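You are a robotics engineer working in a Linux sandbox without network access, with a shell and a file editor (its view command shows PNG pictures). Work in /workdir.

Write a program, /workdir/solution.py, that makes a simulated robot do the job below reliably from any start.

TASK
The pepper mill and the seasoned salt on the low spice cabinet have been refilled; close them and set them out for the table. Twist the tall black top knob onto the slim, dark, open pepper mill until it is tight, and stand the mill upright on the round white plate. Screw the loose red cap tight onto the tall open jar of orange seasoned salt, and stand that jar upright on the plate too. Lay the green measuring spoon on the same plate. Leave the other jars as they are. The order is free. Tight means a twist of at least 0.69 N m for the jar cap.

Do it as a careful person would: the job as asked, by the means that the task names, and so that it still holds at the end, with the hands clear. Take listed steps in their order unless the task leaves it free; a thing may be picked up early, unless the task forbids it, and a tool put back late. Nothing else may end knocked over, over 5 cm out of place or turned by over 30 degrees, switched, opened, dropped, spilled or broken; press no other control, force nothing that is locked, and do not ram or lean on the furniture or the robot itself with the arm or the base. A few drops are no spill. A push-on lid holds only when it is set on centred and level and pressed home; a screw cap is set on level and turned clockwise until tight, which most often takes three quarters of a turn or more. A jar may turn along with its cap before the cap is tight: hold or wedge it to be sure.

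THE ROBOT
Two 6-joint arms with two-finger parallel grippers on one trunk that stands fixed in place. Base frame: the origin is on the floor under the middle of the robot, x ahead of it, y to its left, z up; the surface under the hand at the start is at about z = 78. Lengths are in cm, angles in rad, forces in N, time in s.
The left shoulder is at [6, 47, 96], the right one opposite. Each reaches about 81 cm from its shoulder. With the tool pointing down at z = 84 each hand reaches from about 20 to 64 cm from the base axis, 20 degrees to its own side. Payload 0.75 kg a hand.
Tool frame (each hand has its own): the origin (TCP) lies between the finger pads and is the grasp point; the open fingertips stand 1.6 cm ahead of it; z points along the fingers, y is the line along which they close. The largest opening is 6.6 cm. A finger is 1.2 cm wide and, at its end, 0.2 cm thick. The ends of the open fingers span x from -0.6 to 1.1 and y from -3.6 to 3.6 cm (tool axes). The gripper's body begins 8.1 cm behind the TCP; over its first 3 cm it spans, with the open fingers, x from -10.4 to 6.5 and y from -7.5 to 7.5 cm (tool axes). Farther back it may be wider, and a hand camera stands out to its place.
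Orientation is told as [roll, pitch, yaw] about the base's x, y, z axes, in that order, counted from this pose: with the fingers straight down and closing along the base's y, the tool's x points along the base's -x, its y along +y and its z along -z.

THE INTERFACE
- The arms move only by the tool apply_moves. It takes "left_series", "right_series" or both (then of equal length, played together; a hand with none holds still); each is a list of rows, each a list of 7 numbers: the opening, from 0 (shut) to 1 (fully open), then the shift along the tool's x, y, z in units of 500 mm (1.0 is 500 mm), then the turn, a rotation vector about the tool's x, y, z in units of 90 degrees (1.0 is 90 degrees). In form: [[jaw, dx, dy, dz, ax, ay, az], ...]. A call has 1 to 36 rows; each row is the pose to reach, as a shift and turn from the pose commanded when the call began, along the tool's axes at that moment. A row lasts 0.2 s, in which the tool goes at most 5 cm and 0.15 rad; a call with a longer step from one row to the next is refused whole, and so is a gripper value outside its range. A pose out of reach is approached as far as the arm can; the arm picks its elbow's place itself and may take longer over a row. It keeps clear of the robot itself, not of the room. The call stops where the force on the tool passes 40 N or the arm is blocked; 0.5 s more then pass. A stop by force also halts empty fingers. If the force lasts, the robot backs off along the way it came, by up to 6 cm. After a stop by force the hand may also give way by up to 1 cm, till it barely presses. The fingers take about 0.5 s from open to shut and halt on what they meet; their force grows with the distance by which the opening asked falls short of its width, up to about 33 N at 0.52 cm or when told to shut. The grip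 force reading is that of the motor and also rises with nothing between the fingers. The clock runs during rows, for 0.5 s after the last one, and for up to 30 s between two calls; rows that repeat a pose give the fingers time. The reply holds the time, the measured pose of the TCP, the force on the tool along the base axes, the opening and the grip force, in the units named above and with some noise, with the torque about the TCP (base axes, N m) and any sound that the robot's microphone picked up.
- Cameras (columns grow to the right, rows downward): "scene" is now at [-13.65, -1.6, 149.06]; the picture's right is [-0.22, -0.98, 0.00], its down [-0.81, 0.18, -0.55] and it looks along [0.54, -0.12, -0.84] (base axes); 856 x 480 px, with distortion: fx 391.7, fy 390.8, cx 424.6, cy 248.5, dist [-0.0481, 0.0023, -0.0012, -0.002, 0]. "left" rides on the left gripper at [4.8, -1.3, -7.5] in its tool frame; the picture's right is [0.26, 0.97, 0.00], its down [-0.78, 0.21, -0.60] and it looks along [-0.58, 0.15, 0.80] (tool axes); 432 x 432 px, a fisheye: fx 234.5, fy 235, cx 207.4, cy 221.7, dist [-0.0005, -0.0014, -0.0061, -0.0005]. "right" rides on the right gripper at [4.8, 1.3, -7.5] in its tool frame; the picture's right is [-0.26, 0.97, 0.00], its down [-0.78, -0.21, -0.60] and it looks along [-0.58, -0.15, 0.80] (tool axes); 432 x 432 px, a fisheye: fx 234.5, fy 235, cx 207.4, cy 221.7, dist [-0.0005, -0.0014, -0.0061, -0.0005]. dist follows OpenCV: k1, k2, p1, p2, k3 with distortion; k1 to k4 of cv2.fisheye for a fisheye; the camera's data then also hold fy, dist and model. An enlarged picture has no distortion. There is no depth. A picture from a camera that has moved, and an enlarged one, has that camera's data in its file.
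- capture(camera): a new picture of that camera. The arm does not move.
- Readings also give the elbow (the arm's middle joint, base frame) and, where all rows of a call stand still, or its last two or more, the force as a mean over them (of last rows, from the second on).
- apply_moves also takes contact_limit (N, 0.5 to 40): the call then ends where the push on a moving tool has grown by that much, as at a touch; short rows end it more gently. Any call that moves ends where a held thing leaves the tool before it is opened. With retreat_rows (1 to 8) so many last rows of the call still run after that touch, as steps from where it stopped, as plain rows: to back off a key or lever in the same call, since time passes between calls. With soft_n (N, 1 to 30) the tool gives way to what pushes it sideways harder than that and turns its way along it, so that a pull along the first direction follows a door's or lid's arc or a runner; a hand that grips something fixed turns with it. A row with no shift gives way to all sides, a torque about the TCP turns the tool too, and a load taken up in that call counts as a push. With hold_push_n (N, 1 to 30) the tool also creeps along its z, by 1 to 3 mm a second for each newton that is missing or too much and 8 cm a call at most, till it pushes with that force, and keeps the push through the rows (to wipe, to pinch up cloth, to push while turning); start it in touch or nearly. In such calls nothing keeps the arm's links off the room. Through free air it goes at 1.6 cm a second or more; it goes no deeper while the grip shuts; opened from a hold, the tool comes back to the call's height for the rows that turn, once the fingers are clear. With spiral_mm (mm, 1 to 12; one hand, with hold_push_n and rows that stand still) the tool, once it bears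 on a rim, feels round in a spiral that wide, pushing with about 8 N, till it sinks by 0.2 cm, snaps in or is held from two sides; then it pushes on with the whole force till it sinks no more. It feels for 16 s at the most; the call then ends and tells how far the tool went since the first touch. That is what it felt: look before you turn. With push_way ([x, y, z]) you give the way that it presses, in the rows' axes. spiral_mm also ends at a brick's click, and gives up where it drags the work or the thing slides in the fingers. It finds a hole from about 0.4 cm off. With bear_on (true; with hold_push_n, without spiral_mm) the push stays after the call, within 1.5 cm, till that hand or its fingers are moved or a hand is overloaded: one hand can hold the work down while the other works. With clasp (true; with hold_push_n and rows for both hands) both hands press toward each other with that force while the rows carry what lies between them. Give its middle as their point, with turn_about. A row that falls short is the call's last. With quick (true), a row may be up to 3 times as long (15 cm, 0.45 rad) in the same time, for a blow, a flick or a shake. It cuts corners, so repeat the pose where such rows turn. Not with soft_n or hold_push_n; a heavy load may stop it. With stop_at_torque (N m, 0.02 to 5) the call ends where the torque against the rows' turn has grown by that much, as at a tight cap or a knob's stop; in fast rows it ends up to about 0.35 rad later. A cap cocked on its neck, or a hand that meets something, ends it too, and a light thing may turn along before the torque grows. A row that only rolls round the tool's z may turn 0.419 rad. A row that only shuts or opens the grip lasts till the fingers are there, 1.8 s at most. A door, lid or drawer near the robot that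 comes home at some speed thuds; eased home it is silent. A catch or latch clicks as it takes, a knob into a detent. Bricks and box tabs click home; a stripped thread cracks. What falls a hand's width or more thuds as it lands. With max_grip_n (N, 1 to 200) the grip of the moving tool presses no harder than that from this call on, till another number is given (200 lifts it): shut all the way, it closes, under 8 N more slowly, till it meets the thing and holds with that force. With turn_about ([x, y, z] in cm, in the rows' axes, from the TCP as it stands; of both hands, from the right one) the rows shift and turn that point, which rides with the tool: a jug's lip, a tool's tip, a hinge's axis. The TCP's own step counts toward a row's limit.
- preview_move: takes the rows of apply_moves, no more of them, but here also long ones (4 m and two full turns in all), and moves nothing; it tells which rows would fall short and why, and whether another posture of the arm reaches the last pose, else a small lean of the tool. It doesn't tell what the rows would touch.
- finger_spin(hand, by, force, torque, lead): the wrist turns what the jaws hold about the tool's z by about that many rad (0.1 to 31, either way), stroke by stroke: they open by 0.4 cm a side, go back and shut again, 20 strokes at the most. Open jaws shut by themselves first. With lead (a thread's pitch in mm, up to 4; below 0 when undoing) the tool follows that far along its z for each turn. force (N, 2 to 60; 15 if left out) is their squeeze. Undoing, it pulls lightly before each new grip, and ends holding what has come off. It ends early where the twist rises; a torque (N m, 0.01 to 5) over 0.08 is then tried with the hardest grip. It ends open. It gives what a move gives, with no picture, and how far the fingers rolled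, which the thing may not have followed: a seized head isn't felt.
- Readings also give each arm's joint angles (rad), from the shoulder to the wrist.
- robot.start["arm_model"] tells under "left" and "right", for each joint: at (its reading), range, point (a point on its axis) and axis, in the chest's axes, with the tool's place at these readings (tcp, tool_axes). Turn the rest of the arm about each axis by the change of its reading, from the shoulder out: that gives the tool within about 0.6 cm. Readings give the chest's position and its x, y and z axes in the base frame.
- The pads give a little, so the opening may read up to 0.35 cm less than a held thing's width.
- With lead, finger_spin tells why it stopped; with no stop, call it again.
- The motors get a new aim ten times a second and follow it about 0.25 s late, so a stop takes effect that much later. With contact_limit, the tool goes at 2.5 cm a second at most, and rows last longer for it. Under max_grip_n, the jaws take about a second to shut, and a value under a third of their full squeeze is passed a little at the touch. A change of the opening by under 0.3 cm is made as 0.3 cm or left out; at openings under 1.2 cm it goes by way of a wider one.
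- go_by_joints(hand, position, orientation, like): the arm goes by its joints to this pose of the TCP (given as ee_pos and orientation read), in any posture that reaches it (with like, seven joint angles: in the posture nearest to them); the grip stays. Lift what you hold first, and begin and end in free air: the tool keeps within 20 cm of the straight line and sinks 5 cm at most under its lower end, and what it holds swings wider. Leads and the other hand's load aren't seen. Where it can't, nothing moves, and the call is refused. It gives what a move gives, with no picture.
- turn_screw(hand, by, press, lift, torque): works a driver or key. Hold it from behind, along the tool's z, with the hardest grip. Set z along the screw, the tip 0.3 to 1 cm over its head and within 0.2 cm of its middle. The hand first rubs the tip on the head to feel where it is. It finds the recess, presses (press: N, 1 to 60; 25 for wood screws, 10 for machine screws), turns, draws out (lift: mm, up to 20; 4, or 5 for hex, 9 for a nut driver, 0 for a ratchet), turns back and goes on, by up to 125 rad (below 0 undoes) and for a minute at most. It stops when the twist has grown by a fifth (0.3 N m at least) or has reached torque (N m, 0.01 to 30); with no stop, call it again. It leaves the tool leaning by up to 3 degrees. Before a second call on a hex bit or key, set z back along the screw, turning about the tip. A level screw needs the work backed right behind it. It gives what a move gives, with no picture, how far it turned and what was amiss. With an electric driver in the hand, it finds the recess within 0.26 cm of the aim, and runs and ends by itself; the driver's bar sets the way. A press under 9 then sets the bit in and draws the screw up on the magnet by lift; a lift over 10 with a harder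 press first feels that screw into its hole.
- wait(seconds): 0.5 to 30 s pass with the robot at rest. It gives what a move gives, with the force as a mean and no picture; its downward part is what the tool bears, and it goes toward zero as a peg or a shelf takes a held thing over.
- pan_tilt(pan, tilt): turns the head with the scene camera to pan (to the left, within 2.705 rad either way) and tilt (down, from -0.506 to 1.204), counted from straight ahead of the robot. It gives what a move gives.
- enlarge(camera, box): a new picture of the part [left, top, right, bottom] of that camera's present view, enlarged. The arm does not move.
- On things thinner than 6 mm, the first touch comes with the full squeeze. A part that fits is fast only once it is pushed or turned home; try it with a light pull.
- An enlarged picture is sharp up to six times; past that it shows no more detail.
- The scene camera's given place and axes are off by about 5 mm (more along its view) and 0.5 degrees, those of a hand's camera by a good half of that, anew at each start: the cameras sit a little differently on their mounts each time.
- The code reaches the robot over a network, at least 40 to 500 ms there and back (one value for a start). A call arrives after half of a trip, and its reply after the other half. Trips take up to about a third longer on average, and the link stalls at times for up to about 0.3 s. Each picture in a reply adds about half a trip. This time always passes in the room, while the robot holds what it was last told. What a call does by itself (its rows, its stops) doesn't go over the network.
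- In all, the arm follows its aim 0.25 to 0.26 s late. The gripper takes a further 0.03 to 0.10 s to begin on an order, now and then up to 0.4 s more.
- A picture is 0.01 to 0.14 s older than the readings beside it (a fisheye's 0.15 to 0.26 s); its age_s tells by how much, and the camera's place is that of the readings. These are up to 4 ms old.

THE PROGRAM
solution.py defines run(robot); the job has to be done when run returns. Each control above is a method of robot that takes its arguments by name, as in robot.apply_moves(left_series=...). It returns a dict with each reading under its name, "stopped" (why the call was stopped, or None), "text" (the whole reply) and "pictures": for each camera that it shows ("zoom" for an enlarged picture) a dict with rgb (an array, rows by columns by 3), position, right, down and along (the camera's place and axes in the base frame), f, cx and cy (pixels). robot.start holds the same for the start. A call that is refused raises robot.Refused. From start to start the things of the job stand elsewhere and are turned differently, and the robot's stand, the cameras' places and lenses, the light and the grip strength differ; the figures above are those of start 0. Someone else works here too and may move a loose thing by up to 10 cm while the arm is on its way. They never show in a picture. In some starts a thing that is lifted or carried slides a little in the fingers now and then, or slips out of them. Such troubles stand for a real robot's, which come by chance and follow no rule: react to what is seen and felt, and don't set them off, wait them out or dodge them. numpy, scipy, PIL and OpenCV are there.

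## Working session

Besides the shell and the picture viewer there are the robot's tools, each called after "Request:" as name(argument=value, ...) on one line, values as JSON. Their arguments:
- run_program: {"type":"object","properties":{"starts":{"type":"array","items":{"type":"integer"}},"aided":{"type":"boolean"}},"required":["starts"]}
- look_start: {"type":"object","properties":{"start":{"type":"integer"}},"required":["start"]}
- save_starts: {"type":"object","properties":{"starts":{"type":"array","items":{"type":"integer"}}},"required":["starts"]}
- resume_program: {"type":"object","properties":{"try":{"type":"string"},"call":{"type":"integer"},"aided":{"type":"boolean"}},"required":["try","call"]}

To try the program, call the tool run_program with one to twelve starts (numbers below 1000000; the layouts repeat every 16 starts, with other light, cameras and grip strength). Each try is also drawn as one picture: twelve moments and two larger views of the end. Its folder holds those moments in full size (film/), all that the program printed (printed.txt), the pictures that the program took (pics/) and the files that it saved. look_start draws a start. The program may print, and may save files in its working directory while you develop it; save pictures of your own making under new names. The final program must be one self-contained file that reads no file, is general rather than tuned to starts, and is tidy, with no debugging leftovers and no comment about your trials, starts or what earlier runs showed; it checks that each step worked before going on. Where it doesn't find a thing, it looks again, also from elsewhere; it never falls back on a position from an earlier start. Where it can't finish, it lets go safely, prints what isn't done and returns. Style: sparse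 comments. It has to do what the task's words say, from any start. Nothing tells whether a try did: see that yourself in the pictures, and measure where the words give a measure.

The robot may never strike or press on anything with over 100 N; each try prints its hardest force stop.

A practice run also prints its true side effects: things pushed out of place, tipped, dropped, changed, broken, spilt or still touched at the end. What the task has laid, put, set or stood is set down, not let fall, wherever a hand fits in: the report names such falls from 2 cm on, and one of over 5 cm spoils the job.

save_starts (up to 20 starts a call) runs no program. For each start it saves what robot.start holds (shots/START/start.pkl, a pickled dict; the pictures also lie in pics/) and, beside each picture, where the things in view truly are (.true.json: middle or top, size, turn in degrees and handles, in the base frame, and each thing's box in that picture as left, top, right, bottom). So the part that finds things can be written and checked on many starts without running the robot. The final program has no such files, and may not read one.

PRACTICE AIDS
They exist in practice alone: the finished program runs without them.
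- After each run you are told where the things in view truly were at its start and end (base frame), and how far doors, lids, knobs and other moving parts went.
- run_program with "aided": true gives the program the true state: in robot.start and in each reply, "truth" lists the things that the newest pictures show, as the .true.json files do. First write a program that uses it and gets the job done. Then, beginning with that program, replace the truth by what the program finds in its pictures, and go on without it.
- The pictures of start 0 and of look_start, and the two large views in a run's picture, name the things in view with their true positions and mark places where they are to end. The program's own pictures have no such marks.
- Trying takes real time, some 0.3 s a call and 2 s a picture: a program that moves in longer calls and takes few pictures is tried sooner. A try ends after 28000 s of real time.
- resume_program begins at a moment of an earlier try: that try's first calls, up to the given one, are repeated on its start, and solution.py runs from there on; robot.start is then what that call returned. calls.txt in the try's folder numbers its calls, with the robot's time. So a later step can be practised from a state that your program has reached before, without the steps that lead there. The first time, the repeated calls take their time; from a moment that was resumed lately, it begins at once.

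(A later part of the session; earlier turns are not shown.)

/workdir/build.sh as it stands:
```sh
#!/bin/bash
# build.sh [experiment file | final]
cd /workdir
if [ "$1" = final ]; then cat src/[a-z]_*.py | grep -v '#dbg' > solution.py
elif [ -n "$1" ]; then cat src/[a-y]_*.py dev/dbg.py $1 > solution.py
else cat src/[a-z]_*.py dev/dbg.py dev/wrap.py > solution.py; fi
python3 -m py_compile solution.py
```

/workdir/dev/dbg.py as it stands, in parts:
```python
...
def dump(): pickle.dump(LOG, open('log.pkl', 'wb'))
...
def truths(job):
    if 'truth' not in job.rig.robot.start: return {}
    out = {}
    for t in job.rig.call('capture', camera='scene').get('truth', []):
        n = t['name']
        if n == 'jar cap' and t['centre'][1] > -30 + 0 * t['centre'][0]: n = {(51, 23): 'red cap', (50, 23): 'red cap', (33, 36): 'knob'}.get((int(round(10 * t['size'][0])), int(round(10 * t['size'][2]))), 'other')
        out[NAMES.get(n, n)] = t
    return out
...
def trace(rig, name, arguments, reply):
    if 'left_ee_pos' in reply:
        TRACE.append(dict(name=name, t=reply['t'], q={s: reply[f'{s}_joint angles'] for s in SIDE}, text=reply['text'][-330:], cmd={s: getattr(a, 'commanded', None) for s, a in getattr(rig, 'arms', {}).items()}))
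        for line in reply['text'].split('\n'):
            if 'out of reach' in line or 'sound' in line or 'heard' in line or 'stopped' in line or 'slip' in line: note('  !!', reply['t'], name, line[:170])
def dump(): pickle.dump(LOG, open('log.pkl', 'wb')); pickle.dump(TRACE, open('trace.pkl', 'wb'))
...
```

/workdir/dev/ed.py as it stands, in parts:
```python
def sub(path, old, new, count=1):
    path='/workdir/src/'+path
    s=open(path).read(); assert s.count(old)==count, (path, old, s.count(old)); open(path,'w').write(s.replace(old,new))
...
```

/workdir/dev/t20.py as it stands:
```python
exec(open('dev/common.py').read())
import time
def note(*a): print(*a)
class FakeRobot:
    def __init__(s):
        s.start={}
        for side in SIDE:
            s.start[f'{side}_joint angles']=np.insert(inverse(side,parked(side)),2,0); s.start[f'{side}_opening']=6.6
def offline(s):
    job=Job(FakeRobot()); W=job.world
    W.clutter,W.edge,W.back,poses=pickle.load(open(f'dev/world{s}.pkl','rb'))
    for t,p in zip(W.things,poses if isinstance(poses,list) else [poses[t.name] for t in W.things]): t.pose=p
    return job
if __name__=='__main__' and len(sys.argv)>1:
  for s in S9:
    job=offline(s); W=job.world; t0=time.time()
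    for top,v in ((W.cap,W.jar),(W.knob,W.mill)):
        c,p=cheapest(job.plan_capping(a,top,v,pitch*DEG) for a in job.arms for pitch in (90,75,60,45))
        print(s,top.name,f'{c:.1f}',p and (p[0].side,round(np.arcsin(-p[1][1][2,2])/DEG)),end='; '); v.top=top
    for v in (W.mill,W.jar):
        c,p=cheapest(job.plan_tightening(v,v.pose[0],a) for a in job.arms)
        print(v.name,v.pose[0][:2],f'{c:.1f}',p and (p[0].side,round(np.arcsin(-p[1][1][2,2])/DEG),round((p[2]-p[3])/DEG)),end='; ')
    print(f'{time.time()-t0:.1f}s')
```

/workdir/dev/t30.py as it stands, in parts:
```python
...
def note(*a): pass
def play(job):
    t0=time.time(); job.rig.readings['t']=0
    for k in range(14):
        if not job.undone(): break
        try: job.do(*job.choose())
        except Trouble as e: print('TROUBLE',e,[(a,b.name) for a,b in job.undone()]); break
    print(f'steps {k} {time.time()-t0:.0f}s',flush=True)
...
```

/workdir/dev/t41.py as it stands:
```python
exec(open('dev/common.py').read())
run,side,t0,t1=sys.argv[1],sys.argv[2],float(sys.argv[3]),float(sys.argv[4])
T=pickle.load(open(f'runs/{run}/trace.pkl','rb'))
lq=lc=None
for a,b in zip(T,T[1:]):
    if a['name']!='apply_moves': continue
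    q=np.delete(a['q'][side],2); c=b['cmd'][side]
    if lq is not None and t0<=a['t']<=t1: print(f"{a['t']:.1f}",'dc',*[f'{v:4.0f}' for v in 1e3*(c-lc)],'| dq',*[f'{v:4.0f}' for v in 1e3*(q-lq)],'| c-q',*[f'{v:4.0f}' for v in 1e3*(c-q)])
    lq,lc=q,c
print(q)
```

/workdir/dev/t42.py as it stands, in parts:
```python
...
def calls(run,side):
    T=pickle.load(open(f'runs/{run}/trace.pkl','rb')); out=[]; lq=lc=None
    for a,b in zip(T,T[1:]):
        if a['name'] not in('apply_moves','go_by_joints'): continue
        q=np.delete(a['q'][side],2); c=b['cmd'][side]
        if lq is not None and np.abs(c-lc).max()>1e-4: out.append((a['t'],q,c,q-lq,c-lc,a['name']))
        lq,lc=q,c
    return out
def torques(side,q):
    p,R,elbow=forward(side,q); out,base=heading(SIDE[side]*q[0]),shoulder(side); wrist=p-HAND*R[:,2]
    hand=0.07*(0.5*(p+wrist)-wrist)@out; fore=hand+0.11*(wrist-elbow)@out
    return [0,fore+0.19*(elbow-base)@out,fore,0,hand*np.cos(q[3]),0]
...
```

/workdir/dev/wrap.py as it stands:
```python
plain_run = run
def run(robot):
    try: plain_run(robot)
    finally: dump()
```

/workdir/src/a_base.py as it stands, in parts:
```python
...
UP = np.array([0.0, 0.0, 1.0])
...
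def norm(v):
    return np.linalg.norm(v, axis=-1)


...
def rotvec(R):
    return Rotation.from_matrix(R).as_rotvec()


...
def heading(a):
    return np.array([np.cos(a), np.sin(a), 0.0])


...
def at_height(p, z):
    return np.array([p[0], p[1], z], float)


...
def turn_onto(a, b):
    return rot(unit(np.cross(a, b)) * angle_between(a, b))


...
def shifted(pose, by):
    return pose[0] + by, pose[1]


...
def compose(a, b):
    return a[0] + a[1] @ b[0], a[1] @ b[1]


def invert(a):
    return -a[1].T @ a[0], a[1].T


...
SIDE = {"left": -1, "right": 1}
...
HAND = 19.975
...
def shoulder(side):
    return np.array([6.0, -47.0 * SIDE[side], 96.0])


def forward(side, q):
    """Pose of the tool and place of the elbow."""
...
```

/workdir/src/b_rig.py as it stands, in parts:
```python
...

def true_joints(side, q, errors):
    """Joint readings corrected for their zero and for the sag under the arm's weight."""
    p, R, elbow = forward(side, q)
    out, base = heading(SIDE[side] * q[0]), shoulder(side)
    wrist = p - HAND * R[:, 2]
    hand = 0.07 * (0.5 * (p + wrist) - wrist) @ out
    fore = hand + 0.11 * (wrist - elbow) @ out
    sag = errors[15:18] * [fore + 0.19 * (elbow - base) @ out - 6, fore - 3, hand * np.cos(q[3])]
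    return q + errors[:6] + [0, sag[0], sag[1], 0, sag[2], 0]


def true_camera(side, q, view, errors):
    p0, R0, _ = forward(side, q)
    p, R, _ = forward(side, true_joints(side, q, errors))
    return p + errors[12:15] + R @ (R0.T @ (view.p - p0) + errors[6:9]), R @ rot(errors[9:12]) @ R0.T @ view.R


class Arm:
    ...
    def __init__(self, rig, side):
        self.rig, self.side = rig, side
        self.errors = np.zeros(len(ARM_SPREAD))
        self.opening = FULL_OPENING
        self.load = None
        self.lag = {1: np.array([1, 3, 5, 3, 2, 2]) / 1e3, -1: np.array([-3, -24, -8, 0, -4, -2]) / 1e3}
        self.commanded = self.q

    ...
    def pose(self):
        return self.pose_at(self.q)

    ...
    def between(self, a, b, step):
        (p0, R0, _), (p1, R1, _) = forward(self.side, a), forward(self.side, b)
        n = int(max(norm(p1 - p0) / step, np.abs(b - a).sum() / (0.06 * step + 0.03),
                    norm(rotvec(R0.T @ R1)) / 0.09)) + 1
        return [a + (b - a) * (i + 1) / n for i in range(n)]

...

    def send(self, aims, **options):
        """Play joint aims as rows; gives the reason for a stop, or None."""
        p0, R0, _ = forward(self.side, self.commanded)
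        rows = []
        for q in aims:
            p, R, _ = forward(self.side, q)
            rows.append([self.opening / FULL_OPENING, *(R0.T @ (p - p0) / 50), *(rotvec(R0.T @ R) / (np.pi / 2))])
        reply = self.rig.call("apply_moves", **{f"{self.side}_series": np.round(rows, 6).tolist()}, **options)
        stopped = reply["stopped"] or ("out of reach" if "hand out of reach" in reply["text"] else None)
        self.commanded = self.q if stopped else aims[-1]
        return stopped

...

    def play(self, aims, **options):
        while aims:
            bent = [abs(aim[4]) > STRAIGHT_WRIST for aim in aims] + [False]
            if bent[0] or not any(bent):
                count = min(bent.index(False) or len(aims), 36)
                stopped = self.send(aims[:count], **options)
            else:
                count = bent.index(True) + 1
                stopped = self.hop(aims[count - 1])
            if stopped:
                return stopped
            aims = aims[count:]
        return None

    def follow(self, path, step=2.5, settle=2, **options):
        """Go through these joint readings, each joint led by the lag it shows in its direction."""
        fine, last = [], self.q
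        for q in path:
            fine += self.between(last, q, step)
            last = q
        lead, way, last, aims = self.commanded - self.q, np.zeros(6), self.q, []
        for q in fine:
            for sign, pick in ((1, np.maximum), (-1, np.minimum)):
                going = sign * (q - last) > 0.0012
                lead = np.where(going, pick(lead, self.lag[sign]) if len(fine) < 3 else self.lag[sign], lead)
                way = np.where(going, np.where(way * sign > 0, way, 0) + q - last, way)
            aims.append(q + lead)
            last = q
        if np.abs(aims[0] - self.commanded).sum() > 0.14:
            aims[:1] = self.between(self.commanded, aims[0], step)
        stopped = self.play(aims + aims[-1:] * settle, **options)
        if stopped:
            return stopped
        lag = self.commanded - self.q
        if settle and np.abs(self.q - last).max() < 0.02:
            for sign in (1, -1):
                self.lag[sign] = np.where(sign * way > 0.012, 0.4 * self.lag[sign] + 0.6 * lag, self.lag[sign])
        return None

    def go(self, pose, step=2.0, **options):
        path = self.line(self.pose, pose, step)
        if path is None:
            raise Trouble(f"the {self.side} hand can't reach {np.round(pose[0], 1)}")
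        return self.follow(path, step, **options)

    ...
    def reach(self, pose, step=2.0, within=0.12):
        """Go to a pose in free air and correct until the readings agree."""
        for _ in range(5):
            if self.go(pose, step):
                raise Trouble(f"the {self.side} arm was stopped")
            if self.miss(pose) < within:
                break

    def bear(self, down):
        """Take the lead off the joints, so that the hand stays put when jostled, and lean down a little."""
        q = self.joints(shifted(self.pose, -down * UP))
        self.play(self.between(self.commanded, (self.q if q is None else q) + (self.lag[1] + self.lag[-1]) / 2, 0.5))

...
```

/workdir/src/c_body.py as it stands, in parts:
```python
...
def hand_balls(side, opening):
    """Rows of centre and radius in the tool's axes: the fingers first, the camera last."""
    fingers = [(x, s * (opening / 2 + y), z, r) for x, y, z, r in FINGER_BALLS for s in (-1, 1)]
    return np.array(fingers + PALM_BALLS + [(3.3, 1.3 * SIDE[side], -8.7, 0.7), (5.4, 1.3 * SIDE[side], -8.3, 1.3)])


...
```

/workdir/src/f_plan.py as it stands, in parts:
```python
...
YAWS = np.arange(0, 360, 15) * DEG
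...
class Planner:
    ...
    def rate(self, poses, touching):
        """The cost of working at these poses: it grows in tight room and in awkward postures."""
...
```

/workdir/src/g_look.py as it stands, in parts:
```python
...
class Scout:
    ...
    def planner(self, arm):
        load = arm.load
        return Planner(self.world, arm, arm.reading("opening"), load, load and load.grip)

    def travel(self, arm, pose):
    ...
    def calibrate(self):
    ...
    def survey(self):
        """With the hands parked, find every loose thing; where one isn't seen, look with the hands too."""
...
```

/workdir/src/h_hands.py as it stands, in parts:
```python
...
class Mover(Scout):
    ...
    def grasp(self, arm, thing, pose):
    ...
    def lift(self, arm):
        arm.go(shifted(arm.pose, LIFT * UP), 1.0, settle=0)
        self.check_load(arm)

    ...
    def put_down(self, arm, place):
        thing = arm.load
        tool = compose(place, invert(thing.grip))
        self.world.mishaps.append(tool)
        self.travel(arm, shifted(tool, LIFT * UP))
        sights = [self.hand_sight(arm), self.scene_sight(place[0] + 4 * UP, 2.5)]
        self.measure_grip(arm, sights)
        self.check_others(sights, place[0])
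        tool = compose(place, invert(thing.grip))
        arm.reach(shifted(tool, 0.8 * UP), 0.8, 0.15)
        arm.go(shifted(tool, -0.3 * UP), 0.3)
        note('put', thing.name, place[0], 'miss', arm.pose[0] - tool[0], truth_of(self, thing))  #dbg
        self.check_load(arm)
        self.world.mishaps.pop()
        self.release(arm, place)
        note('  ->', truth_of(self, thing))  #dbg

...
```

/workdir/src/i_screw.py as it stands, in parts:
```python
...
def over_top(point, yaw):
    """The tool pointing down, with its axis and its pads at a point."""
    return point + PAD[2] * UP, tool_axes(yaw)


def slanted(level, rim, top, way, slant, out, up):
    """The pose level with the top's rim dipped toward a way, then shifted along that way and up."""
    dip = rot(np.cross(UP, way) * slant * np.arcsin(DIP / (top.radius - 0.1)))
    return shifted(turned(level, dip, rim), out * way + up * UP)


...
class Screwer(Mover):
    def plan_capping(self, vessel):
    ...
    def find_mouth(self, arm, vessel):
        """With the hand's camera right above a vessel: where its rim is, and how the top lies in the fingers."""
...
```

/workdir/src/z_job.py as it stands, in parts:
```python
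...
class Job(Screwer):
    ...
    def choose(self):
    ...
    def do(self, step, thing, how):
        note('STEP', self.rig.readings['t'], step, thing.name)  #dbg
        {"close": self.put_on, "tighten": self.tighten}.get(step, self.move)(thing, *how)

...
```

View /workdir/dev/z.png

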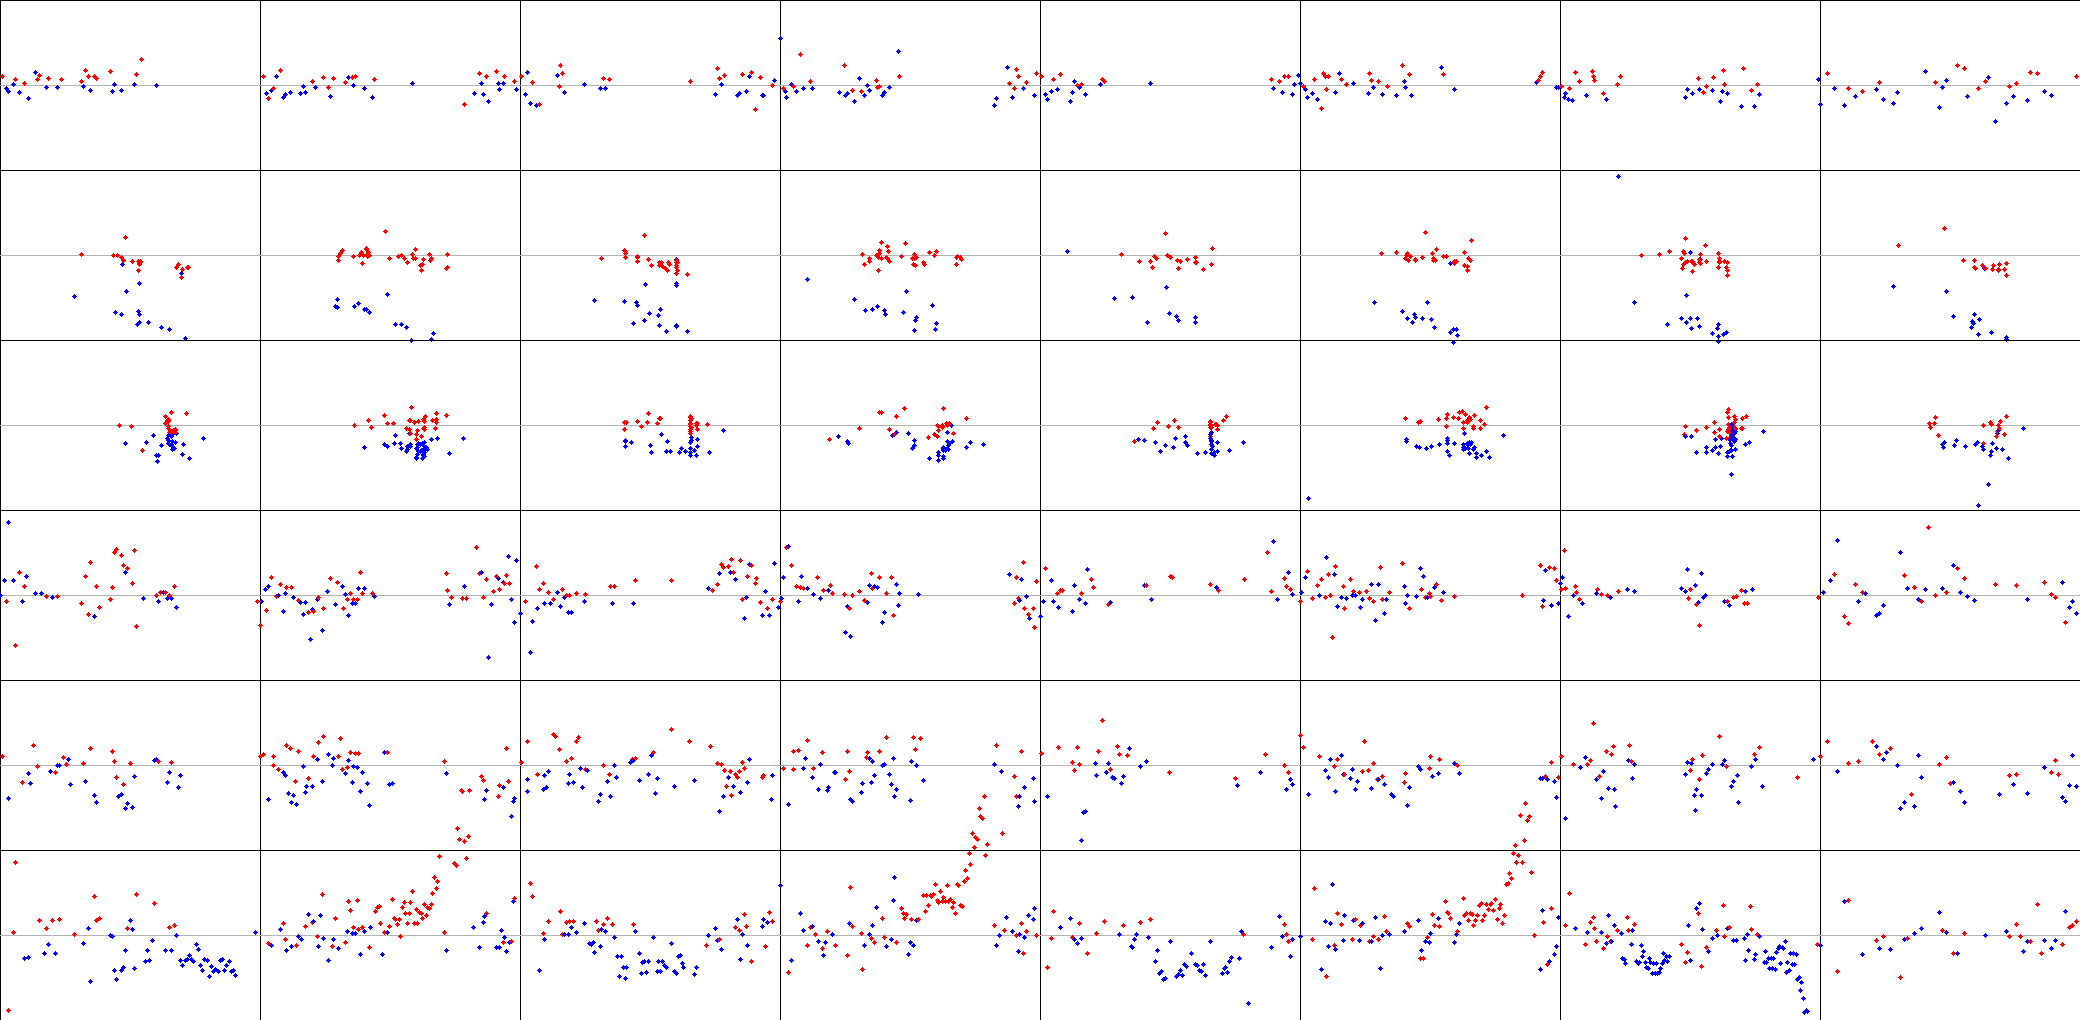

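```bash
cd /workdir && python3 - <<'EOF'
exec(open('dev/common.py').read())
T=pickle.load(open('runs/017_start12/trace.pkl','rb'))
for t in T:
    if 262<t['t']<285: print(t['t'],t['name'],t['q']['left'])
print(T[100]['text'])
EOF
sed -n 1,12p runs/017_start12/printed.txt
```

```text
262.8 wait [0.766, -0.541, 0.0, 1.826, -0.003, 1.826, 0.843]
270.1 apply_moves [0.766, -0.541, 0.0, 1.826, -0.003, 1.826, 0.845]
271.5 apply_moves [0.766, -0.541, 0.0, 1.826, -0.003, 1.826, 0.845]
272.7 apply_moves [0.766, -0.541, 0.0, 1.826, -0.003, 1.826, 0.845]
273.9 apply_moves [0.766, -0.543, 0.0, 1.826, -0.003, 1.826, 0.845]
275.2 apply_moves [0.766, -0.543, 0.0, 1.826, -0.003, 1.826, 0.845]
276.4 apply_moves [0.766, -0.543, 0.0, 1.826, -0.003, 1.826, 0.845]
277.6 apply_moves [0.766, -0.543, 0.0, 1.826, -0.003, 1.826, 0.845]
278.8 apply_moves [0.766, -0.543, 0.0, 1.826, -0.003, 1.826, 0.845]
280.2 apply_moves [0.766, -0.543, 0.0, 1.826, -0.003, 1.826, 0.845]
281.9 apply_moves [0.766, -0.543, 0.0, 1.826, -0.003, 1.826, 0.845]
 3.19
right_grasp_force: 33.2
right_joint angles: [0.991, 0.471, 0.0, 1.271, -0.044, 1.457, -0.096]
right_elbow: [16.42, -31.18, 120.01]
right joints allow a turn about the tool's z of: [3.142, -2.967]
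chest position: [0.01, 0.01, 96.01]
chest axes: [[1.0, 0.0, 0.0], [0.0, 1.0, 0.0], [0.0, 0.0, 1.0]]
head pan, tilt: [0.0, 0.948]
apply_moves was refused: row 16 steps farther than a row can; nothing moved
apply_moves was refused: row 16 steps farther than a row can; nothing moved
no way to go on
no way to go on
no way to go on
no way to go on
no way to go on
no way to go on
no way to go on
no way to go on
no way to go on
not done: tighten the pepper mill
```

```bash
cd /workdir && grep -n STEP runs/017_start0/notes.txt; python3 dev/t41.py 017_start0 right 395 435 | head -40
```

```text
8:STEP 141.4 lay spoon
14:STEP 192.0 close salt jar
21:STEP 265.9 move pepper mill
26:STEP 316.1 close pepper mill
32:STEP 398.3 tighten pepper mill
51:STEP 552.6 stand pepper mill
57:STEP 612.5 tighten salt jar
70:STEP 732.4 stand salt jar
398.3 dc  -62 -618  104    5  534 1000 | dq  -60 -633   86    7  534 1002 | c-q   -4  -19   -1    0    5    1
400.5 dc    0    0    0    0    0    0 | dq   -2   -2    0    0    2    0 | c-q   -2  -17   -1    0    3    1
405.3 dc    0    0    0    0    0    0 | dq    0    0    3    0    1    1 | c-q   -2  -17   -4    0    2   -0
409.4 dc    0    0    0    0    0    0 | dq    0   -2    0    2    0    0 | c-q   -2  -15   -4   -2    2   -0
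413.4 dc    0    0    0    0    0    0 | dq    0   -1    0    0    2    0 | c-q   -2  -14   -4   -2    0   -0
414.8 dc    0    0    0    0    0    0 | dq    0    0    0    0    0    0 | c-q   -2  -14   -4   -2    0   -0
416.2 dc    0    0    0    0    0    0 | dq    0    0    0    0    0    0 | c-q   -2  -14   -4   -2    0   -0
418.9 dc    0    0    0    0    0    0 | dq    0    0    0    0    0    0 | c-q   -2  -14   -4   -2    0   -0
420.5 dc    0    0    0    0    0    0 | dq    0   -2    0    0    0    0 | c-q   -2  -12   -4   -2    0   -0
421.9 dc    0    0    0    0    0    0 | dq    0    0    2    0    0    0 | c-q   -2  -12   -6   -2    0   -0
423.3 dc    0    0    0    0    0    0 | dq    0    0    0    0    0    0 | c-q   -2  -12   -6   -2    0   -0
431.3 dc   53  648  -98   -4 -561 -3397 | dq   49  634  -85   -5 -562 -3393 | c-q    2    2  -19   -1    2   -5
433.9 dc    0    0    0    0    0   52 | dq    0    3   -6    0    0   40 | c-q    2   -1  -13   -1    2    8
434.9 dc    0    0    0    0    0   52 | dq    0    2   -1    0    0   51 | c-q    2   -3  -12   -1    2    9
[ 0.92  0.31  1.93  0.16 -0.12 -0.02]
```

```bash
cd /workdir && python3 dev/t41.py 017_start0 right 433 470 | head -36
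```

```text
433.9 dc    0    0    0    0    0   52 | dq    0    3   -6    0    0   40 | c-q    2   -1  -13   -1    2    8
434.9 dc    0    0    0    0    0   52 | dq    0    2   -1    0    0   51 | c-q    2   -3  -12   -1    2    9
435.9 dc    0    0    0    0    0   52 | dq    0    0    0    0    0   52 | c-q    2   -3  -12   -1    2    9
436.9 dc    0    0    0    0    0   52 | dq    2    0   -2    0    0   58 | c-q   -0   -3  -10   -1    2    4
438.1 dc    0    0    0    0    0 -209 | dq    0    0    0    0    0 -199 | c-q   -0   -3  -10   -1    2   -7
439.9 dc   -1   50   91    1 -113   17 | dq   -2   43   87    0 -115    9 | c-q    1    4   -6    1    4    1
441.3 dc    2    2  -21    1    9  -11 | dq    2    6   -7    0    2   -2 | c-q    2    0  -20    2   11   -8
442.6 dc   -1  -28   -1    1    5   -1 | dq    0    0   -7    2   12  -10 | c-q    1  -28  -15    1    4    1
444.6 dc   -1   69   69   -1 -104   12 | dq    0   41   52    0  -93   10 | c-q    0   -0    3   -0   -6    3
446.2 dc    0    0    0    0    0    0 | dq    0    0    2    0    0    0 | c-q    0   -0    1   -0   -6    3
447.7 dc   -2   -5   -4   -2   -5   -5 | dq    0    0    0   -2   -1    0 | c-q   -1   -5   -3   -0  -10   -2
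448.9 dc    0    0    0    0    0  175 | dq    0    0    0    0   -4  161 | c-q   -1   -5   -3   -0   -6   12
450.0 dc    0    0    0    0    0  175 | dq    0    0    0    0    0  181 | c-q   -1   -5   -3   -0   -6    6
451.2 dc    0    0    0    0    0  175 | dq    0    0    0    0   -2  175 | c-q   -1   -5   -3   -0   -4    5
452.4 dc    0    0    0    0    0  175 | dq    2    0    0   -2    0  176 | c-q   -3   -5   -3    2   -4    4
453.5 dc    0    0    0    0    0  175 | dq    0    0    2    0    0  173 | c-q   -3   -5   -5    2   -4    5
454.7 dc    0    0    0    0    0  175 | dq    0    0    0    0   -1  180 | c-q   -3   -5   -5    2   -3   -0
456.0 dc    0    0    0    0    0  175 | dq    0    0    0   -2    0  165 | c-q   -3   -5   -5    4   -3    9
457.2 dc    0    0    0    0    0  175 | dq    0    0    0    0    0  173 | c-q   -3   -5   -5    4   -3   11
458.3 dc    0    0    0    0    0  175 | dq    0    0    0    0    0  178 | c-q   -3   -5   -5    4   -3    7
459.5 dc    0    0    0    0    0  175 | dq    0    2    0    0    0  178 | c-q   -3   -7   -5    4   -3    4
460.7 dc    0    0    0    0    0  175 | dq    0    0    0    0    0  171 | c-q   -3   -7   -5    4   -3    7
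461.9 dc    0    0    0    0    0  175 | dq    0    0    0    0    0  171 | c-q   -3   -7   -5    4   -3   11
463.0 dc    0    0    0    0    0  175 | dq   -4    0    0    4   -2  171 | c-q    1   -7   -5   -0   -1   14
464.2 dc    0    0    0    0    0  175 | dq    2    0    0    0    0  185 | c-q   -1   -7   -5   -0   -1    4
465.4 dc    0    0    0    0    0  175 | dq    0    0    0   -2    2  170 | c-q   -1   -7   -5    2   -3    8
466.6 dc    0    0    0    0    0  175 | dq    0    0    0   -2    0  179 | c-q   -1   -7   -5    4   -3    4
467.8 dc    0    0    0    0    0  175 | dq    0    0    0    2   -2  171 | c-q   -1   -7   -5    2   -1    8
469.0 dc    0    0    0    0    0  175 | dq   -2    2    0    0    0  175 | c-q    1   -9   -5    2   -1    7
[ 0.92  0.31  1.93  0.16 -0.12 -0.02]
```

```bash
cd /workdir && cat > dev/t43.py <<'EOF'
exec(open('dev/t42.py').read().split("if __name__")[0])
runs=['017_start0','017_start7','017_start9','017_start15','017_start3','017_start12','016_start5']
def rob(A,y):
    w=np.ones(len(y))
    for _ in range(10):
        x=np.linalg.lstsq(A*w[:,None],y*w,rcond=None)[0]; r=y-A@x; w=1/np.sqrt(1+(r/5)**2)
    return x,r
for j in range(6):
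  for s in (1,-1):
    D=[]
    for k,run in enumerate(runs):
        for a,side in enumerate(SIDE):
            for t,q,c,dq,dc,n in calls(run,side):
                if n=='apply_moves' and 0.004<s*dq[j]<0.15 and s*dc[j]>0 and not (j==5 and np.abs(dc[:5]).max()<1e-4): D.append((2*k+a,torques(side,q)[j],(c-q)[j]*1e3,abs(dq[j])))
    D=np.array(D); A=np.c_[np.ones(len(D)),D[:,1]]; x,r=rob(A,D[:,2])
    print(j,s,len(D),x,'mad',np.round(1.48*np.median(np.abs(r)),1),'small/large',np.round([np.median(r[D[:,3]<0.02]),np.median(r[D[:,3]>0.02])],1),'per arm',np.round([np.median(r[D[:,0]==k]) for k in range(14)]).astype(int))
EOF
python3 dev/t43.py 2>/dev/null
```

```text
0 1 280 [2.02 0.  ] mad 2.5 small/large [-0.5  0.4] per arm [ 1  0  0 -1  0  0 -1 -1  1  0  1  0  2 -1]
0 -1 295 [-2.12  0.  ] mad 2.4 small/large [ 0.1 -0.5] per arm [ 1  0  0  0  0  1 -1 -2  0  1 -1  0  0  1]
1 1 335 [ 7.45 -1.66] mad 3.6 small/large [-0.  -0.3] per arm [-1  1 -2  1  0  0  0 -1 -2  4 -2  1 -1  1]
1 -1 160 [-9.54 -5.07] mad 5.3 small/large [-0.2  0.5] per arm [  3  -1   3   0   4  -2  -2   3 -10   8   1  -3   2  -1]
2 1 297 [1.14 0.12] mad 5.1 small/large [0.2 0.1] per arm [-3  0  0 -2 -2  2 -3 -2  9 10  3  2  0 -1]
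2 -1 320 [-10.96  -0.57] mad 4.5 small/large [0.4 0.2] per arm [ 1 -2 -2 -1  1 -1  1  0 13  2  1  2 -1  0]
3 1 377 [1.31 0.  ] mad 3.8 small/large [-0.3  0.3] per arm [ 1 -1  2  1  1  0 -1  1  0  0 -1 -2 -2 -2]
3 -1 368 [-0.56  0.  ] mad 4.6 small/large [ 1. -2.] per arm [ 0 -1 -2  0 -1  0  1  0 -1  1  2  0  2  1]
4 1 220 [ 2.43 -7.48] mad 4.3 small/large [-1.2  0.8] per arm [ 1  1  0  3  2 -2  1 -1 -1  0  0 -3  0 -6]
4 -1 331 [ -3.25 -10.91] mad 4.7 small/large [-0.9  0.7] per arm [-1 -1 -1  1  0  1  0  1 -2 -2 -1  1  1  0]
5 1 280 [2.37 0.  ] mad 4.1 small/large [-0.7  1.3] per arm [ 2  0  1 -2  1 -1 -1 -3  2  0 -1 -1  0  1]
5 -1 299 [-0.93  0.  ] mad 4.8 small/large [ 0.3 -0.2] per arm [-5  0  1  1  0  0  1 -1 -1 -1  4  1  0  1]
```

```bash
cd /workdir && cat dev/ed.py && python3 - <<'EOF'
exec(open('dev/ed.py').read())
between('b_rig.py','def true_joints(','def true_camera(','''# How far a joint's aim must lie beyond it, going either way: a constant and a part of the load's moment.
LAGS = {1: np.array([[2, 7.5, 1.5, 1.3, 2.4, 2.4], [0, -1.7, 0, 0, -7.5, 0]]) / 1e3,
        -1: np.array([[-2, -9.5, -12.5, -0.6, -3.3, -1], [0, -5.1, 0, 0, -11, 0]]) / 1e3}


def moments(side, q):
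    """What the arm's weight puts on each joint, in relative units."""
    p, R, elbow = forward(side, q)
    out, wrist = heading(SIDE[side] * q[0]), p - HAND * R[:, 2]
    hand = 0.035 * (p - wrist) @ out
    fore = hand + 0.11 * (wrist - elbow) @ out
    return np.array([0, fore + 0.19 * (elbow - shoulder(side)) @ out, fore, 0, hand * np.cos(q[3]), 0])


def true_joints(side, q, errors):
    """Joint readings corrected for their zero and for the sag under the arm's weight."""
    return q + errors[:6] + (moments(side, q) - [0, 6, 3, 0, 0, 0]) * [0, errors[15], errors[16], 0, errors[17], 0]


''')
sub('b_rig.py','''        self.lag = {1: np.array([1, 3, 5, 3, 2, 2]) / 1e3, -1: np.array([-3, -24, -8, 0, -4, -2]) / 1e3}
''','''        self.extra_lag = {1: np.zeros(6), -1: np.zeros(6)}
''')
sub('b_rig.py','''norm(rotvec(R0.T @ R1)) / 0.09)) + 1''','''norm(rotvec(R0.T @ R1)) / (0.06 + 0.018 * step))) + 1''')
between('b_rig.py','    def follow(','    def go(','''    def lag(self, ways, q):
        ahead, back = (LAGS[s][0] + LAGS[s][1] * moments(self.side, q) + self.extra_lag[s] for s in (1, -1))
        return (ahead + back) / 2 + ways * (ahead - back) / 2

    def subdivided(self, start, path, step):
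        return [q for a, b in zip([start] + path, path) for q in self.between(a, b, step)]

    def follow(self, path, step=2.5, touching=False):
        """Go through these joint readings, each joint led by the lag it shows in its direction.
        In free air, what is missed at the end corrects the lags."""
        fine = self.subdivided(self.q, path, step)
        lead, ways, anchor, aims = self.commanded - self.q, np.zeros(6), self.q, []
        for q in fine:
            going = np.abs(q - anchor) > 0.002
            ways, anchor = np.where(going, np.sign(q - anchor), ways), np.where(going, q, anchor)
            lag = self.lag(ways, q)
            insist = (ways * lead > ways * lag) & (len(fine) == 1 and not touching)
            aims.append(q + np.where((ways == 0) | insist, lead, lag))
        stopped = self.play(self.subdivided(self.commanded, aims + aims[-1:] * 2, 4.5))
        if not stopped and not touching:
            missed = np.clip(fine[-1] - self.q, -0.012, 0.012)
            for sign in (1, -1):
                self.extra_lag[sign] += missed * (0.1 * (ways != 0) + 0.15 * (ways == sign))
        return stopped

''')
sub('b_rig.py','''    def go(self, pose, step=2.0, **options):''','''    def go(self, pose, step=2.0, touching=False):''')
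sub('b_rig.py','''        return self.follow(path, step, **options)''','''        return self.follow(path, step, touching)''')
sub('b_rig.py','''        self.play(self.between(self.commanded, (self.q if q is None else q) + (self.lag[1] + self.lag[-1]) / 2, 0.5))''','''        self.play(self.between(self.commanded, (self.q if q is None else q) + self.lag(0, self.q), 0.5))''')
sub('b_rig.py','def send(self, aims, **options):','def send(self, aims):')
sub('b_rig.py','.tolist()}, **options)','.tolist()})')
sub('b_rig.py','def play(self, aims, **options):','def play(self, aims):')
sub('b_rig.py','self.send(aims[:count], **options)','self.send(aims[:count])')
sub('h_hands.py','1.0, settle=0)','1.0, touching=True)')
sub('h_hands.py','arm.go(shifted(tool, -0.3 * UP), 0.3)','arm.go(shifted(tool, -0.3 * UP), 0.3, touching=True)')
EOF
grep -n "\.lag\|settle" src/*.py dev/t20.py dev/t30.py; sed -n 1,200p dev/e8.py | head -40
```

```text
def sub(path, old, new, count=1):
    path='/workdir/src/'+path
    s=open(path).read(); assert s.count(old)==count, (path, old, s.count(old)); open(path,'w').write(s.replace(old,new))
def between(path, start, end, new):
    path='/workdir/src/'+path
    s=open(path).read(); a=s.index(start); b=s.index(end,a+1) if end else len(s); open(path,'w').write(s[:a]+new+s[b:])
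src/b_rig.py:139:            lag = self.lag(ways, q)
src/b_rig.py:170:        self.play(self.between(self.commanded, (self.q if q is None else q) + self.lag(0, self.q), 0.5))
def run(robot):
    try: main(robot)
    finally: dump()
def main(robot):
    job = Screwer(robot); W = job.world
    job.calibrate(); job.survey()
    for top, vessel in ((W.cap, W.jar), (W.knob, W.mill)):
        c, how = job.plan_capping(top, vessel); note('plan', c)
        if c < 30: job.put_on(top, vessel, *how); job.survey()
    for vessel in (W.jar, W.mill):
        if vessel.top:
            c, how = job.plan_tightening(vessel); note('plan', c)
            if c < 30: job.tighten(vessel, *how); job.survey()
```

```bash
cd /workdir && cat > dev/e9.py <<'EOF'
def run(robot):
    try: main(robot)
    finally: dump()
PATHS = {'A': ((1, 0.35, 0.25), (1, -0.2, 0.05), (0.5, -0.2, -0.25), (0, -0.15, -0.6), (0, 0, -1.2)),
         'B': ((1, 0.4, 0.15), (1, -0.2, -0.15), (0.55, -0.2, -0.35), (0.25, -0.1, -0.55), (0, 0.1, -0.8), (0, 0, -1.2))}
def main(robot):
    job = Job(robot); W = job.world
    job.calibrate(); job.survey()
    vessel, top = W.mill, W.knob
    c, how = job.plan_capping(vessel)
    if c > 30:
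        job.do(*job.choose())
    arm, pick, aside0, way = how
    job.grasp(arm, top, pick); job.lift(arm)
    rng = np.random.default_rng(1); B = np.array([way, np.cross(UP, way), UP])
    asides = {}
    loaded = job.planner(arm)
    for yaw in YAWS:
        level = over_top(vessel.pose[0] + (vessel.height + top.waist) * UP, yaw)
        aside = shifted(level, 3 * UP - level[1] @ (hand_balls(arm.side, 0)[-1, :3] * [0.9, 1, 0]))
        hook = slanted(level, vessel.pose[0] + vessel.height * UP, top, way, 1, 0.4, 0)
        cost = loaded.rate([hook, aside, level], vessel); a = abs(level[1][:, 1] @ way)
        kind = 'across' if a < 0.2 else 'along' if a > 0.97 else None
        if kind and cost < asides.get(kind, (30,))[0]: asides[kind] = cost, aside
    note({k: v[0] for k, v in asides.items()})
    for kind, (_, aside) in asides.items():
        job.travel(arm, aside)
        for trial in range(10):
            name = 'AB'[trial % 2]
            rim = job.find_mouth(arm, vessel)
            R = aside[1] @ top.grip[1]
            off = rng.normal(size=3) * 0.08
            rim = rim + off @ B
            level = compose((rim, turn_onto(R[:, 2], UP) @ R), invert(top.grip))
            def where():
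                T = truths(job); return f"{np.round(B @ (compose(arm.pose, top.grip)[0] - rim), 2)}k{T.get('knob', {}).get('tilt')}m{T.get('pepper mill', {}).get('tilt')}"
            for up in (1.4, 0.8):
                arm.reach(slanted(level, rim, top, way, 1, 0.45, up), 0.7, 0.15)
            log = [where()]
            for slant, out, up in PATHS[name]:
                arm.go(slanted(level, rim, top, way, slant, out, up), 0.25, touching=True); log.append(where())
                if compose(arm.pose, top.grip)[0][2] - rim[2] > up + 0.75: break
            sunk = level[0][2] - arm.pose[0][2]
            note('T', kind, name, 'OK ' if sunk > 0.8 else 'BAD', *log)
            arm.go((at_height(arm.pose[0], level[0][2] + 1.5), arm.pose[1]), 0.4, touching=True)
            arm.reach(aside, 1.5, 0.3)
EOF
./build.sh dev/e9.py
```

```text
(no output)
```

Request:
run_program(starts=[12,3], aided=true)

```text
start 12: the program crashed; ended at 0 s after 0 calls; force stops 0; side effects: none; picture: runs/018_start12/film.png
truly, at the start (base frame, cm): peppercorns jar middle [28.7, -10.8, 84.2], turned 31.0 degrees; dinner plate middle [51.0, -5.0, 79.2], turned -90.0 degrees; seasoned salt jar middle [36.1, 14.1, 86.4], turned -64.0 degrees; teaspoon measure middle [25.2, -21.9, 78.3], turned 22.0 degrees; jar cap middle [45.0, -27.0, 93.5], turned -72.0 degrees; spray cap middle [27.0, -39.0, 97.0], turned -75.0 degrees; jar cap middle [28.0, 12.0, 79.1], turned -90.0 degrees; jar cap middle [43.0, -41.8, 97.0], turned -72.0 degrees; jar cap middle [53.0, -30.4, 94.5], turned -72.0 degrees; jar cap middle [27.0, -3.0, 79.8], turned -90.0 degrees; meat tenderizer jar middle [45.0, -27.0, 86.1], turned -72.0 degrees; jar cap middle [63.7, -18.8, 110.3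], turned -57.0 degrees; ranch mix box middle [62.1, -23.4, 103.3], turned -90.0 degrees; cooking spray can middle [27.0, -39.0, 88.0], turned -75.0 degrees; garlic powder jar middle [63.7, -18.8, 105.6], turned -57.0 degrees; chili powder jar middle [63.6, -16.5, 120.8], turned -70.0 degrees
truly, at the end (base frame, cm): peppercorns jar middle [28.7, -10.8, 84.2], turned 31.0 degrees; dinner plate middle [51.0, -5.0, 79.2], turned -90.0 degrees; seasoned salt jar middle [36.1, 14.1, 86.4], turned -64.0 degrees; teaspoon measure middle [25.2, -21.9, 78.3], turned 22.0 degrees; jar cap middle [45.0, -27.0, 93.5], turned -72.0 degrees; spray cap middle [27.0, -39.0, 97.0], turned -75.0 degrees; jar cap middle [28.0, 12.0, 79.1], turned -90.0 degrees; jar cap middle [43.0, -41.8, 97.0], turned -72.0 degrees; jar cap middle [53.0, -30.4, 94.5], turned -72.0 degrees; jar cap middle [27.0, -3.0, 79.8], turned -90.0 degrees; meat tenderizer jar middle [45.0, -27.0, 86.1], turned -72.0 degrees; jar cap middle [63.7, -18.8, 110.3], turned -57.0 degrees; ranch mix box middle [62.1, -23.4, 103.3], turned -90.0 degrees; cooking spray can middle [27.0, -39.0, 88.0], turned -75.0 degrees; garlic powder jar middle [63.7, -18.8, 105.6], turned -57.0 degrees; chili powder jar middle [63.6, -16.5, 120.8], turned -70.0 degrees
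Traceback (most recent call last):
  File "solution.py", line 1651, in run
    try: main(robot)
         ~~~~^^^^^^^
  File "solution.py", line 1656, in main
    job = Job(robot); W = job.world
          ^^^
NameError: name 'Job' is not defined

start 3: the program crashed; ended at 0 s after 0 calls; force stops 0; side effects: none; picture: runs/018_start3/film.png
truly, at the start (base frame, cm): peppercorns jar middle [30.9, -11.2, 84.2], turned 136.0 degrees; dinner plate middle [51.0, -5.0, 79.2], turned -90.0 degrees; seasoned salt jar middle [39.5, 16.6, 86.4], turned 4.0 degrees; teaspoon measure middle [30.2, -29.3, 78.4], turned 177.0 degrees; jar cap middle [28.0, 12.0, 79.1], turned -90.0 degrees; jar cap middle [45.0, -27.0, 93.5], turned -72.0 degrees; jar cap middle [27.0, -3.0, 79.8], turned -90.0 degrees; spray cap middle [27.0, -39.0, 97.0], turned -75.0 degrees; celery salt jar middle [63.7, 0.0, 106.0], turned -45.0 degrees; jar cap middle [63.7, 0.0, 111.1], turned -45.0 degrees; meat tenderizer jar middle [45.0, -27.0, 86.1], turned -72.0 degrees; onion salt jar middle [63.7, 5.1, 120.5], turned -52.0 degrees; jar cap middle [53.0, -30.4, 94.5], turned -72.0 degrees; bay leaves jar middle [63.7, -5.6, 106.0], turned -48.0 degrees; jar cap middle [63.7, -5.6, 111.0], turned -48.0 degrees; garlic pepper jar middle [63.4, -0.4, 121.4], turned -58.0 degrees
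truly, at the end (base frame, cm): peppercorns jar middle [30.9, -11.2, 84.2], turned 136.0 degrees; dinner plate middle [51.0, -5.0, 79.2], turned -90.0 degrees; seasoned salt jar middle [39.5, 16.6, 86.4], turned 4.0 degrees; teaspoon measure middle [30.2, -29.3, 78.4], turned 177.0 degrees; jar cap middle [28.0, 12.0, 79.1], turned -90.0 degrees; jar cap middle [45.0, -27.0, 93.5], turned -72.0 degrees; jar cap middle [27.0, -3.0, 79.8], turned -90.0 degrees; spray cap middle [27.0, -39.0, 97.0], turned -75.0 degrees; celery salt jar middle [63.7, 0.0, 106.0], turned -45.0 degrees; jar cap middle [63.7, 0.0, 111.1], turned -45.0 degrees; meat tenderizer jar middle [45.0, -27.0, 86.1], turned -72.0 degrees; onion salt jar middle [63.7, 5.1, 120.5], turned -52.0 degrees; jar cap middle [53.0, -30.4, 94.5], turned -72.0 degrees; bay leaves jar middle [63.7, -5.6, 106.0], turned -48.0 degrees; jar cap middle [63.7, -5.6, 111.0], turned -48.0 degrees; garlic pepper jar middle [63.4, -0.4, 121.4], turned -58.0 degrees
Traceback (most recent call last):
  File "solution.py", line 1651, in run
    try: main(robot)
         ~~~~^^^^^^^
  File "solution.py", line 1656, in main
    job = Job(robot); W = job.world
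          ^^^
NameError: name 'Job' is not defined
```

```bash
cd /workdir && sed -i 's/\[a-y\]_/[a-z]_/' build.sh && ./build.sh dev/e9.py && python3 -m pyflakes solution.py 2>&1 | head
```

```text
python3.13: No module named pyflakes
```

Request:
run_program(starts=[12,3], aided=true)

```text
start 12: the program ran to its end; ended at 720 s after 440 calls; force stops 0; side effects: peppercorns/cap is still touched; picture: runs/019_start12/film.png
truly, at the start (base frame, cm): peppercorns jar middle [28.7, -10.8, 84.2], turned 31.0 degrees; dinner plate middle [51.0, -5.0, 79.2], turned -90.0 degrees; seasoned salt jar middle [36.1, 14.1, 86.4], turned -64.0 degrees; teaspoon measure middle [25.2, -21.9, 78.3], turned 22.0 degrees; jar cap middle [45.0, -27.0, 93.5], turned -72.0 degrees; spray cap middle [27.0, -39.0, 97.0], turned -75.0 degrees; jar cap middle [28.0, 12.0, 79.1], turned -90.0 degrees; jar cap middle [43.0, -41.8, 97.0], turned -72.0 degrees; jar cap middle [53.0, -30.4, 94.5], turned -72.0 degrees; jar cap middle [27.0, -3.0, 79.8], turned -90.0 degrees; meat tenderizer jar middle [45.0, -27.0, 86.1], turned -72.0 degrees; jar cap middle [63.7, -18.8, 110.3], turned -57.0 degrees; ranch mix box middle [62.1, -23.4, 103.3], turned -90.0 degrees; cooking spray can middle [27.0, -39.0, 88.0], turned -75.0 degrees; garlic powder jar middle [63.7, -18.8, 105.6], turned -57.0 degrees; chili powder jar middle [63.6, -16.5, 120.8], turned -70.0 degrees
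truly, at the end (base frame, cm): peppercorns jar middle [28.7, -10.8, 84.2], turned 31.0 degrees; dinner plate middle [51.0, -5.0, 79.2], turned -90.0 degrees; seasoned salt jar middle [36.1, 14.1, 86.4], turned -64.0 degrees; teaspoon measure middle [25.2, -21.9, 78.3], turned 22.0 degrees; jar cap middle [26.1, -6.4, 95.0], turned -28.0 degrees; jar cap middle [28.0, 12.0, 79.1], turned -90.0 degrees; jar cap middle [45.0, -27.0, 93.5], turned -72.0 degrees; meat tenderizer jar middle [45.0, -27.0, 86.1], turned -72.0 degrees; spray cap middle [27.0, -39.0, 97.0], turned -75.0 degrees; cooking spray can middle [27.0, -39.0, 88.0], turned -75.0 degrees; jar cap middle [53.0, -30.4, 94.5], turned -72.0 degrees; minced onion jar middle [53.0, -30.4, 86.6], turned -72.0 degrees; jar cap middle [30.0, -43.9, 89.5], turned -72.0 degrees; bay leaves jar middle [63.7, -5.6, 106.0], turned -48.0 degrees; celery salt jar middle [63.7, 0.0, 106.0], turned -45.0 degrees; jar cap middle [43.0, -41.8, 97.0], turned -72.0 degrees

start 3: the program ran to its end; ended at 702 s after 456 calls; force stops 0; side effects: peppercorns/cap is still touched; picture: runs/019_start3/film.png
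truly, at the start (base frame, cm): peppercorns jar middle [30.9, -11.2, 84.2], turned 136.0 degrees; dinner plate middle [51.0, -5.0, 79.2], turned -90.0 degrees; seasoned salt jar middle [39.5, 16.6, 86.4], turned 4.0 degrees; teaspoon measure middle [30.2, -29.3, 78.4], turned 177.0 degrees; jar cap middle [28.0, 12.0, 79.1], turned -90.0 degrees; jar cap middle [45.0, -27.0, 93.5], turned -72.0 degrees; jar cap middle [27.0, -3.0, 79.8], turned -90.0 degrees; spray cap middle [27.0, -39.0, 97.0], turned -75.0 degrees; celery salt jar middle [63.7, 0.0, 106.0], turned -45.0 degrees; jar cap middle [63.7, 0.0, 111.1], turned -45.0 degrees; meat tenderizer jar middle [45.0, -27.0, 86.1], turned -72.0 degrees; onion salt jar middle [63.7, 5.1, 120.5], turned -52.0 degrees; jar cap middle [53.0, -30.4, 94.5], turned -72.0 degrees; bay leaves jar middle [63.7, -5.6, 106.0], turned -48.0 degrees; jar cap middle [63.7, -5.6, 111.0], turned -48.0 degrees; garlic pepper jar middle [63.4, -0.4, 121.4], turned -58.0 degrees
truly, at the end (base frame, cm): peppercorns jar middle [31.0, -11.1, 84.2], turned 136.0 degrees; dinner plate middle [51.0, -5.0, 79.2], turned -90.0 degrees; seasoned salt jar middle [39.5, 16.6, 86.4], turned 4.0 degrees; teaspoon measure middle [30.2, -29.3, 78.4], turned 177.0 degrees; jar cap middle [28.4, -6.9, 94.5], turned -45.0 degrees; jar cap middle [28.0, 12.0, 79.1], turned -90.0 degrees; jar cap middle [45.0, -27.0, 93.5], turned -72.0 degrees; meat tenderizer jar middle [45.0, -27.0, 86.1], turned -72.0 degrees; spray cap middle [27.0, -39.0, 97.0], turned -75.0 degrees; cooking spray can middle [27.0, -39.0, 88.0], turned -75.0 degrees; jar cap middle [53.0, -30.4, 94.5], turned -72.0 degrees; minced onion jar middle [53.0, -30.4, 86.6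], turned -72.0 degrees; bay leaves jar middle [63.7, -5.6, 106.0], turned -48.0 degrees; celery salt jar middle [63.7, 0.0, 106.0], turned -45.0 degrees; jar cap middle [30.0, -43.9, 89.5], turned -72.0 degrees; jar cap middle [43.0, -41.8, 97.0], turned -72.0 degrees
```

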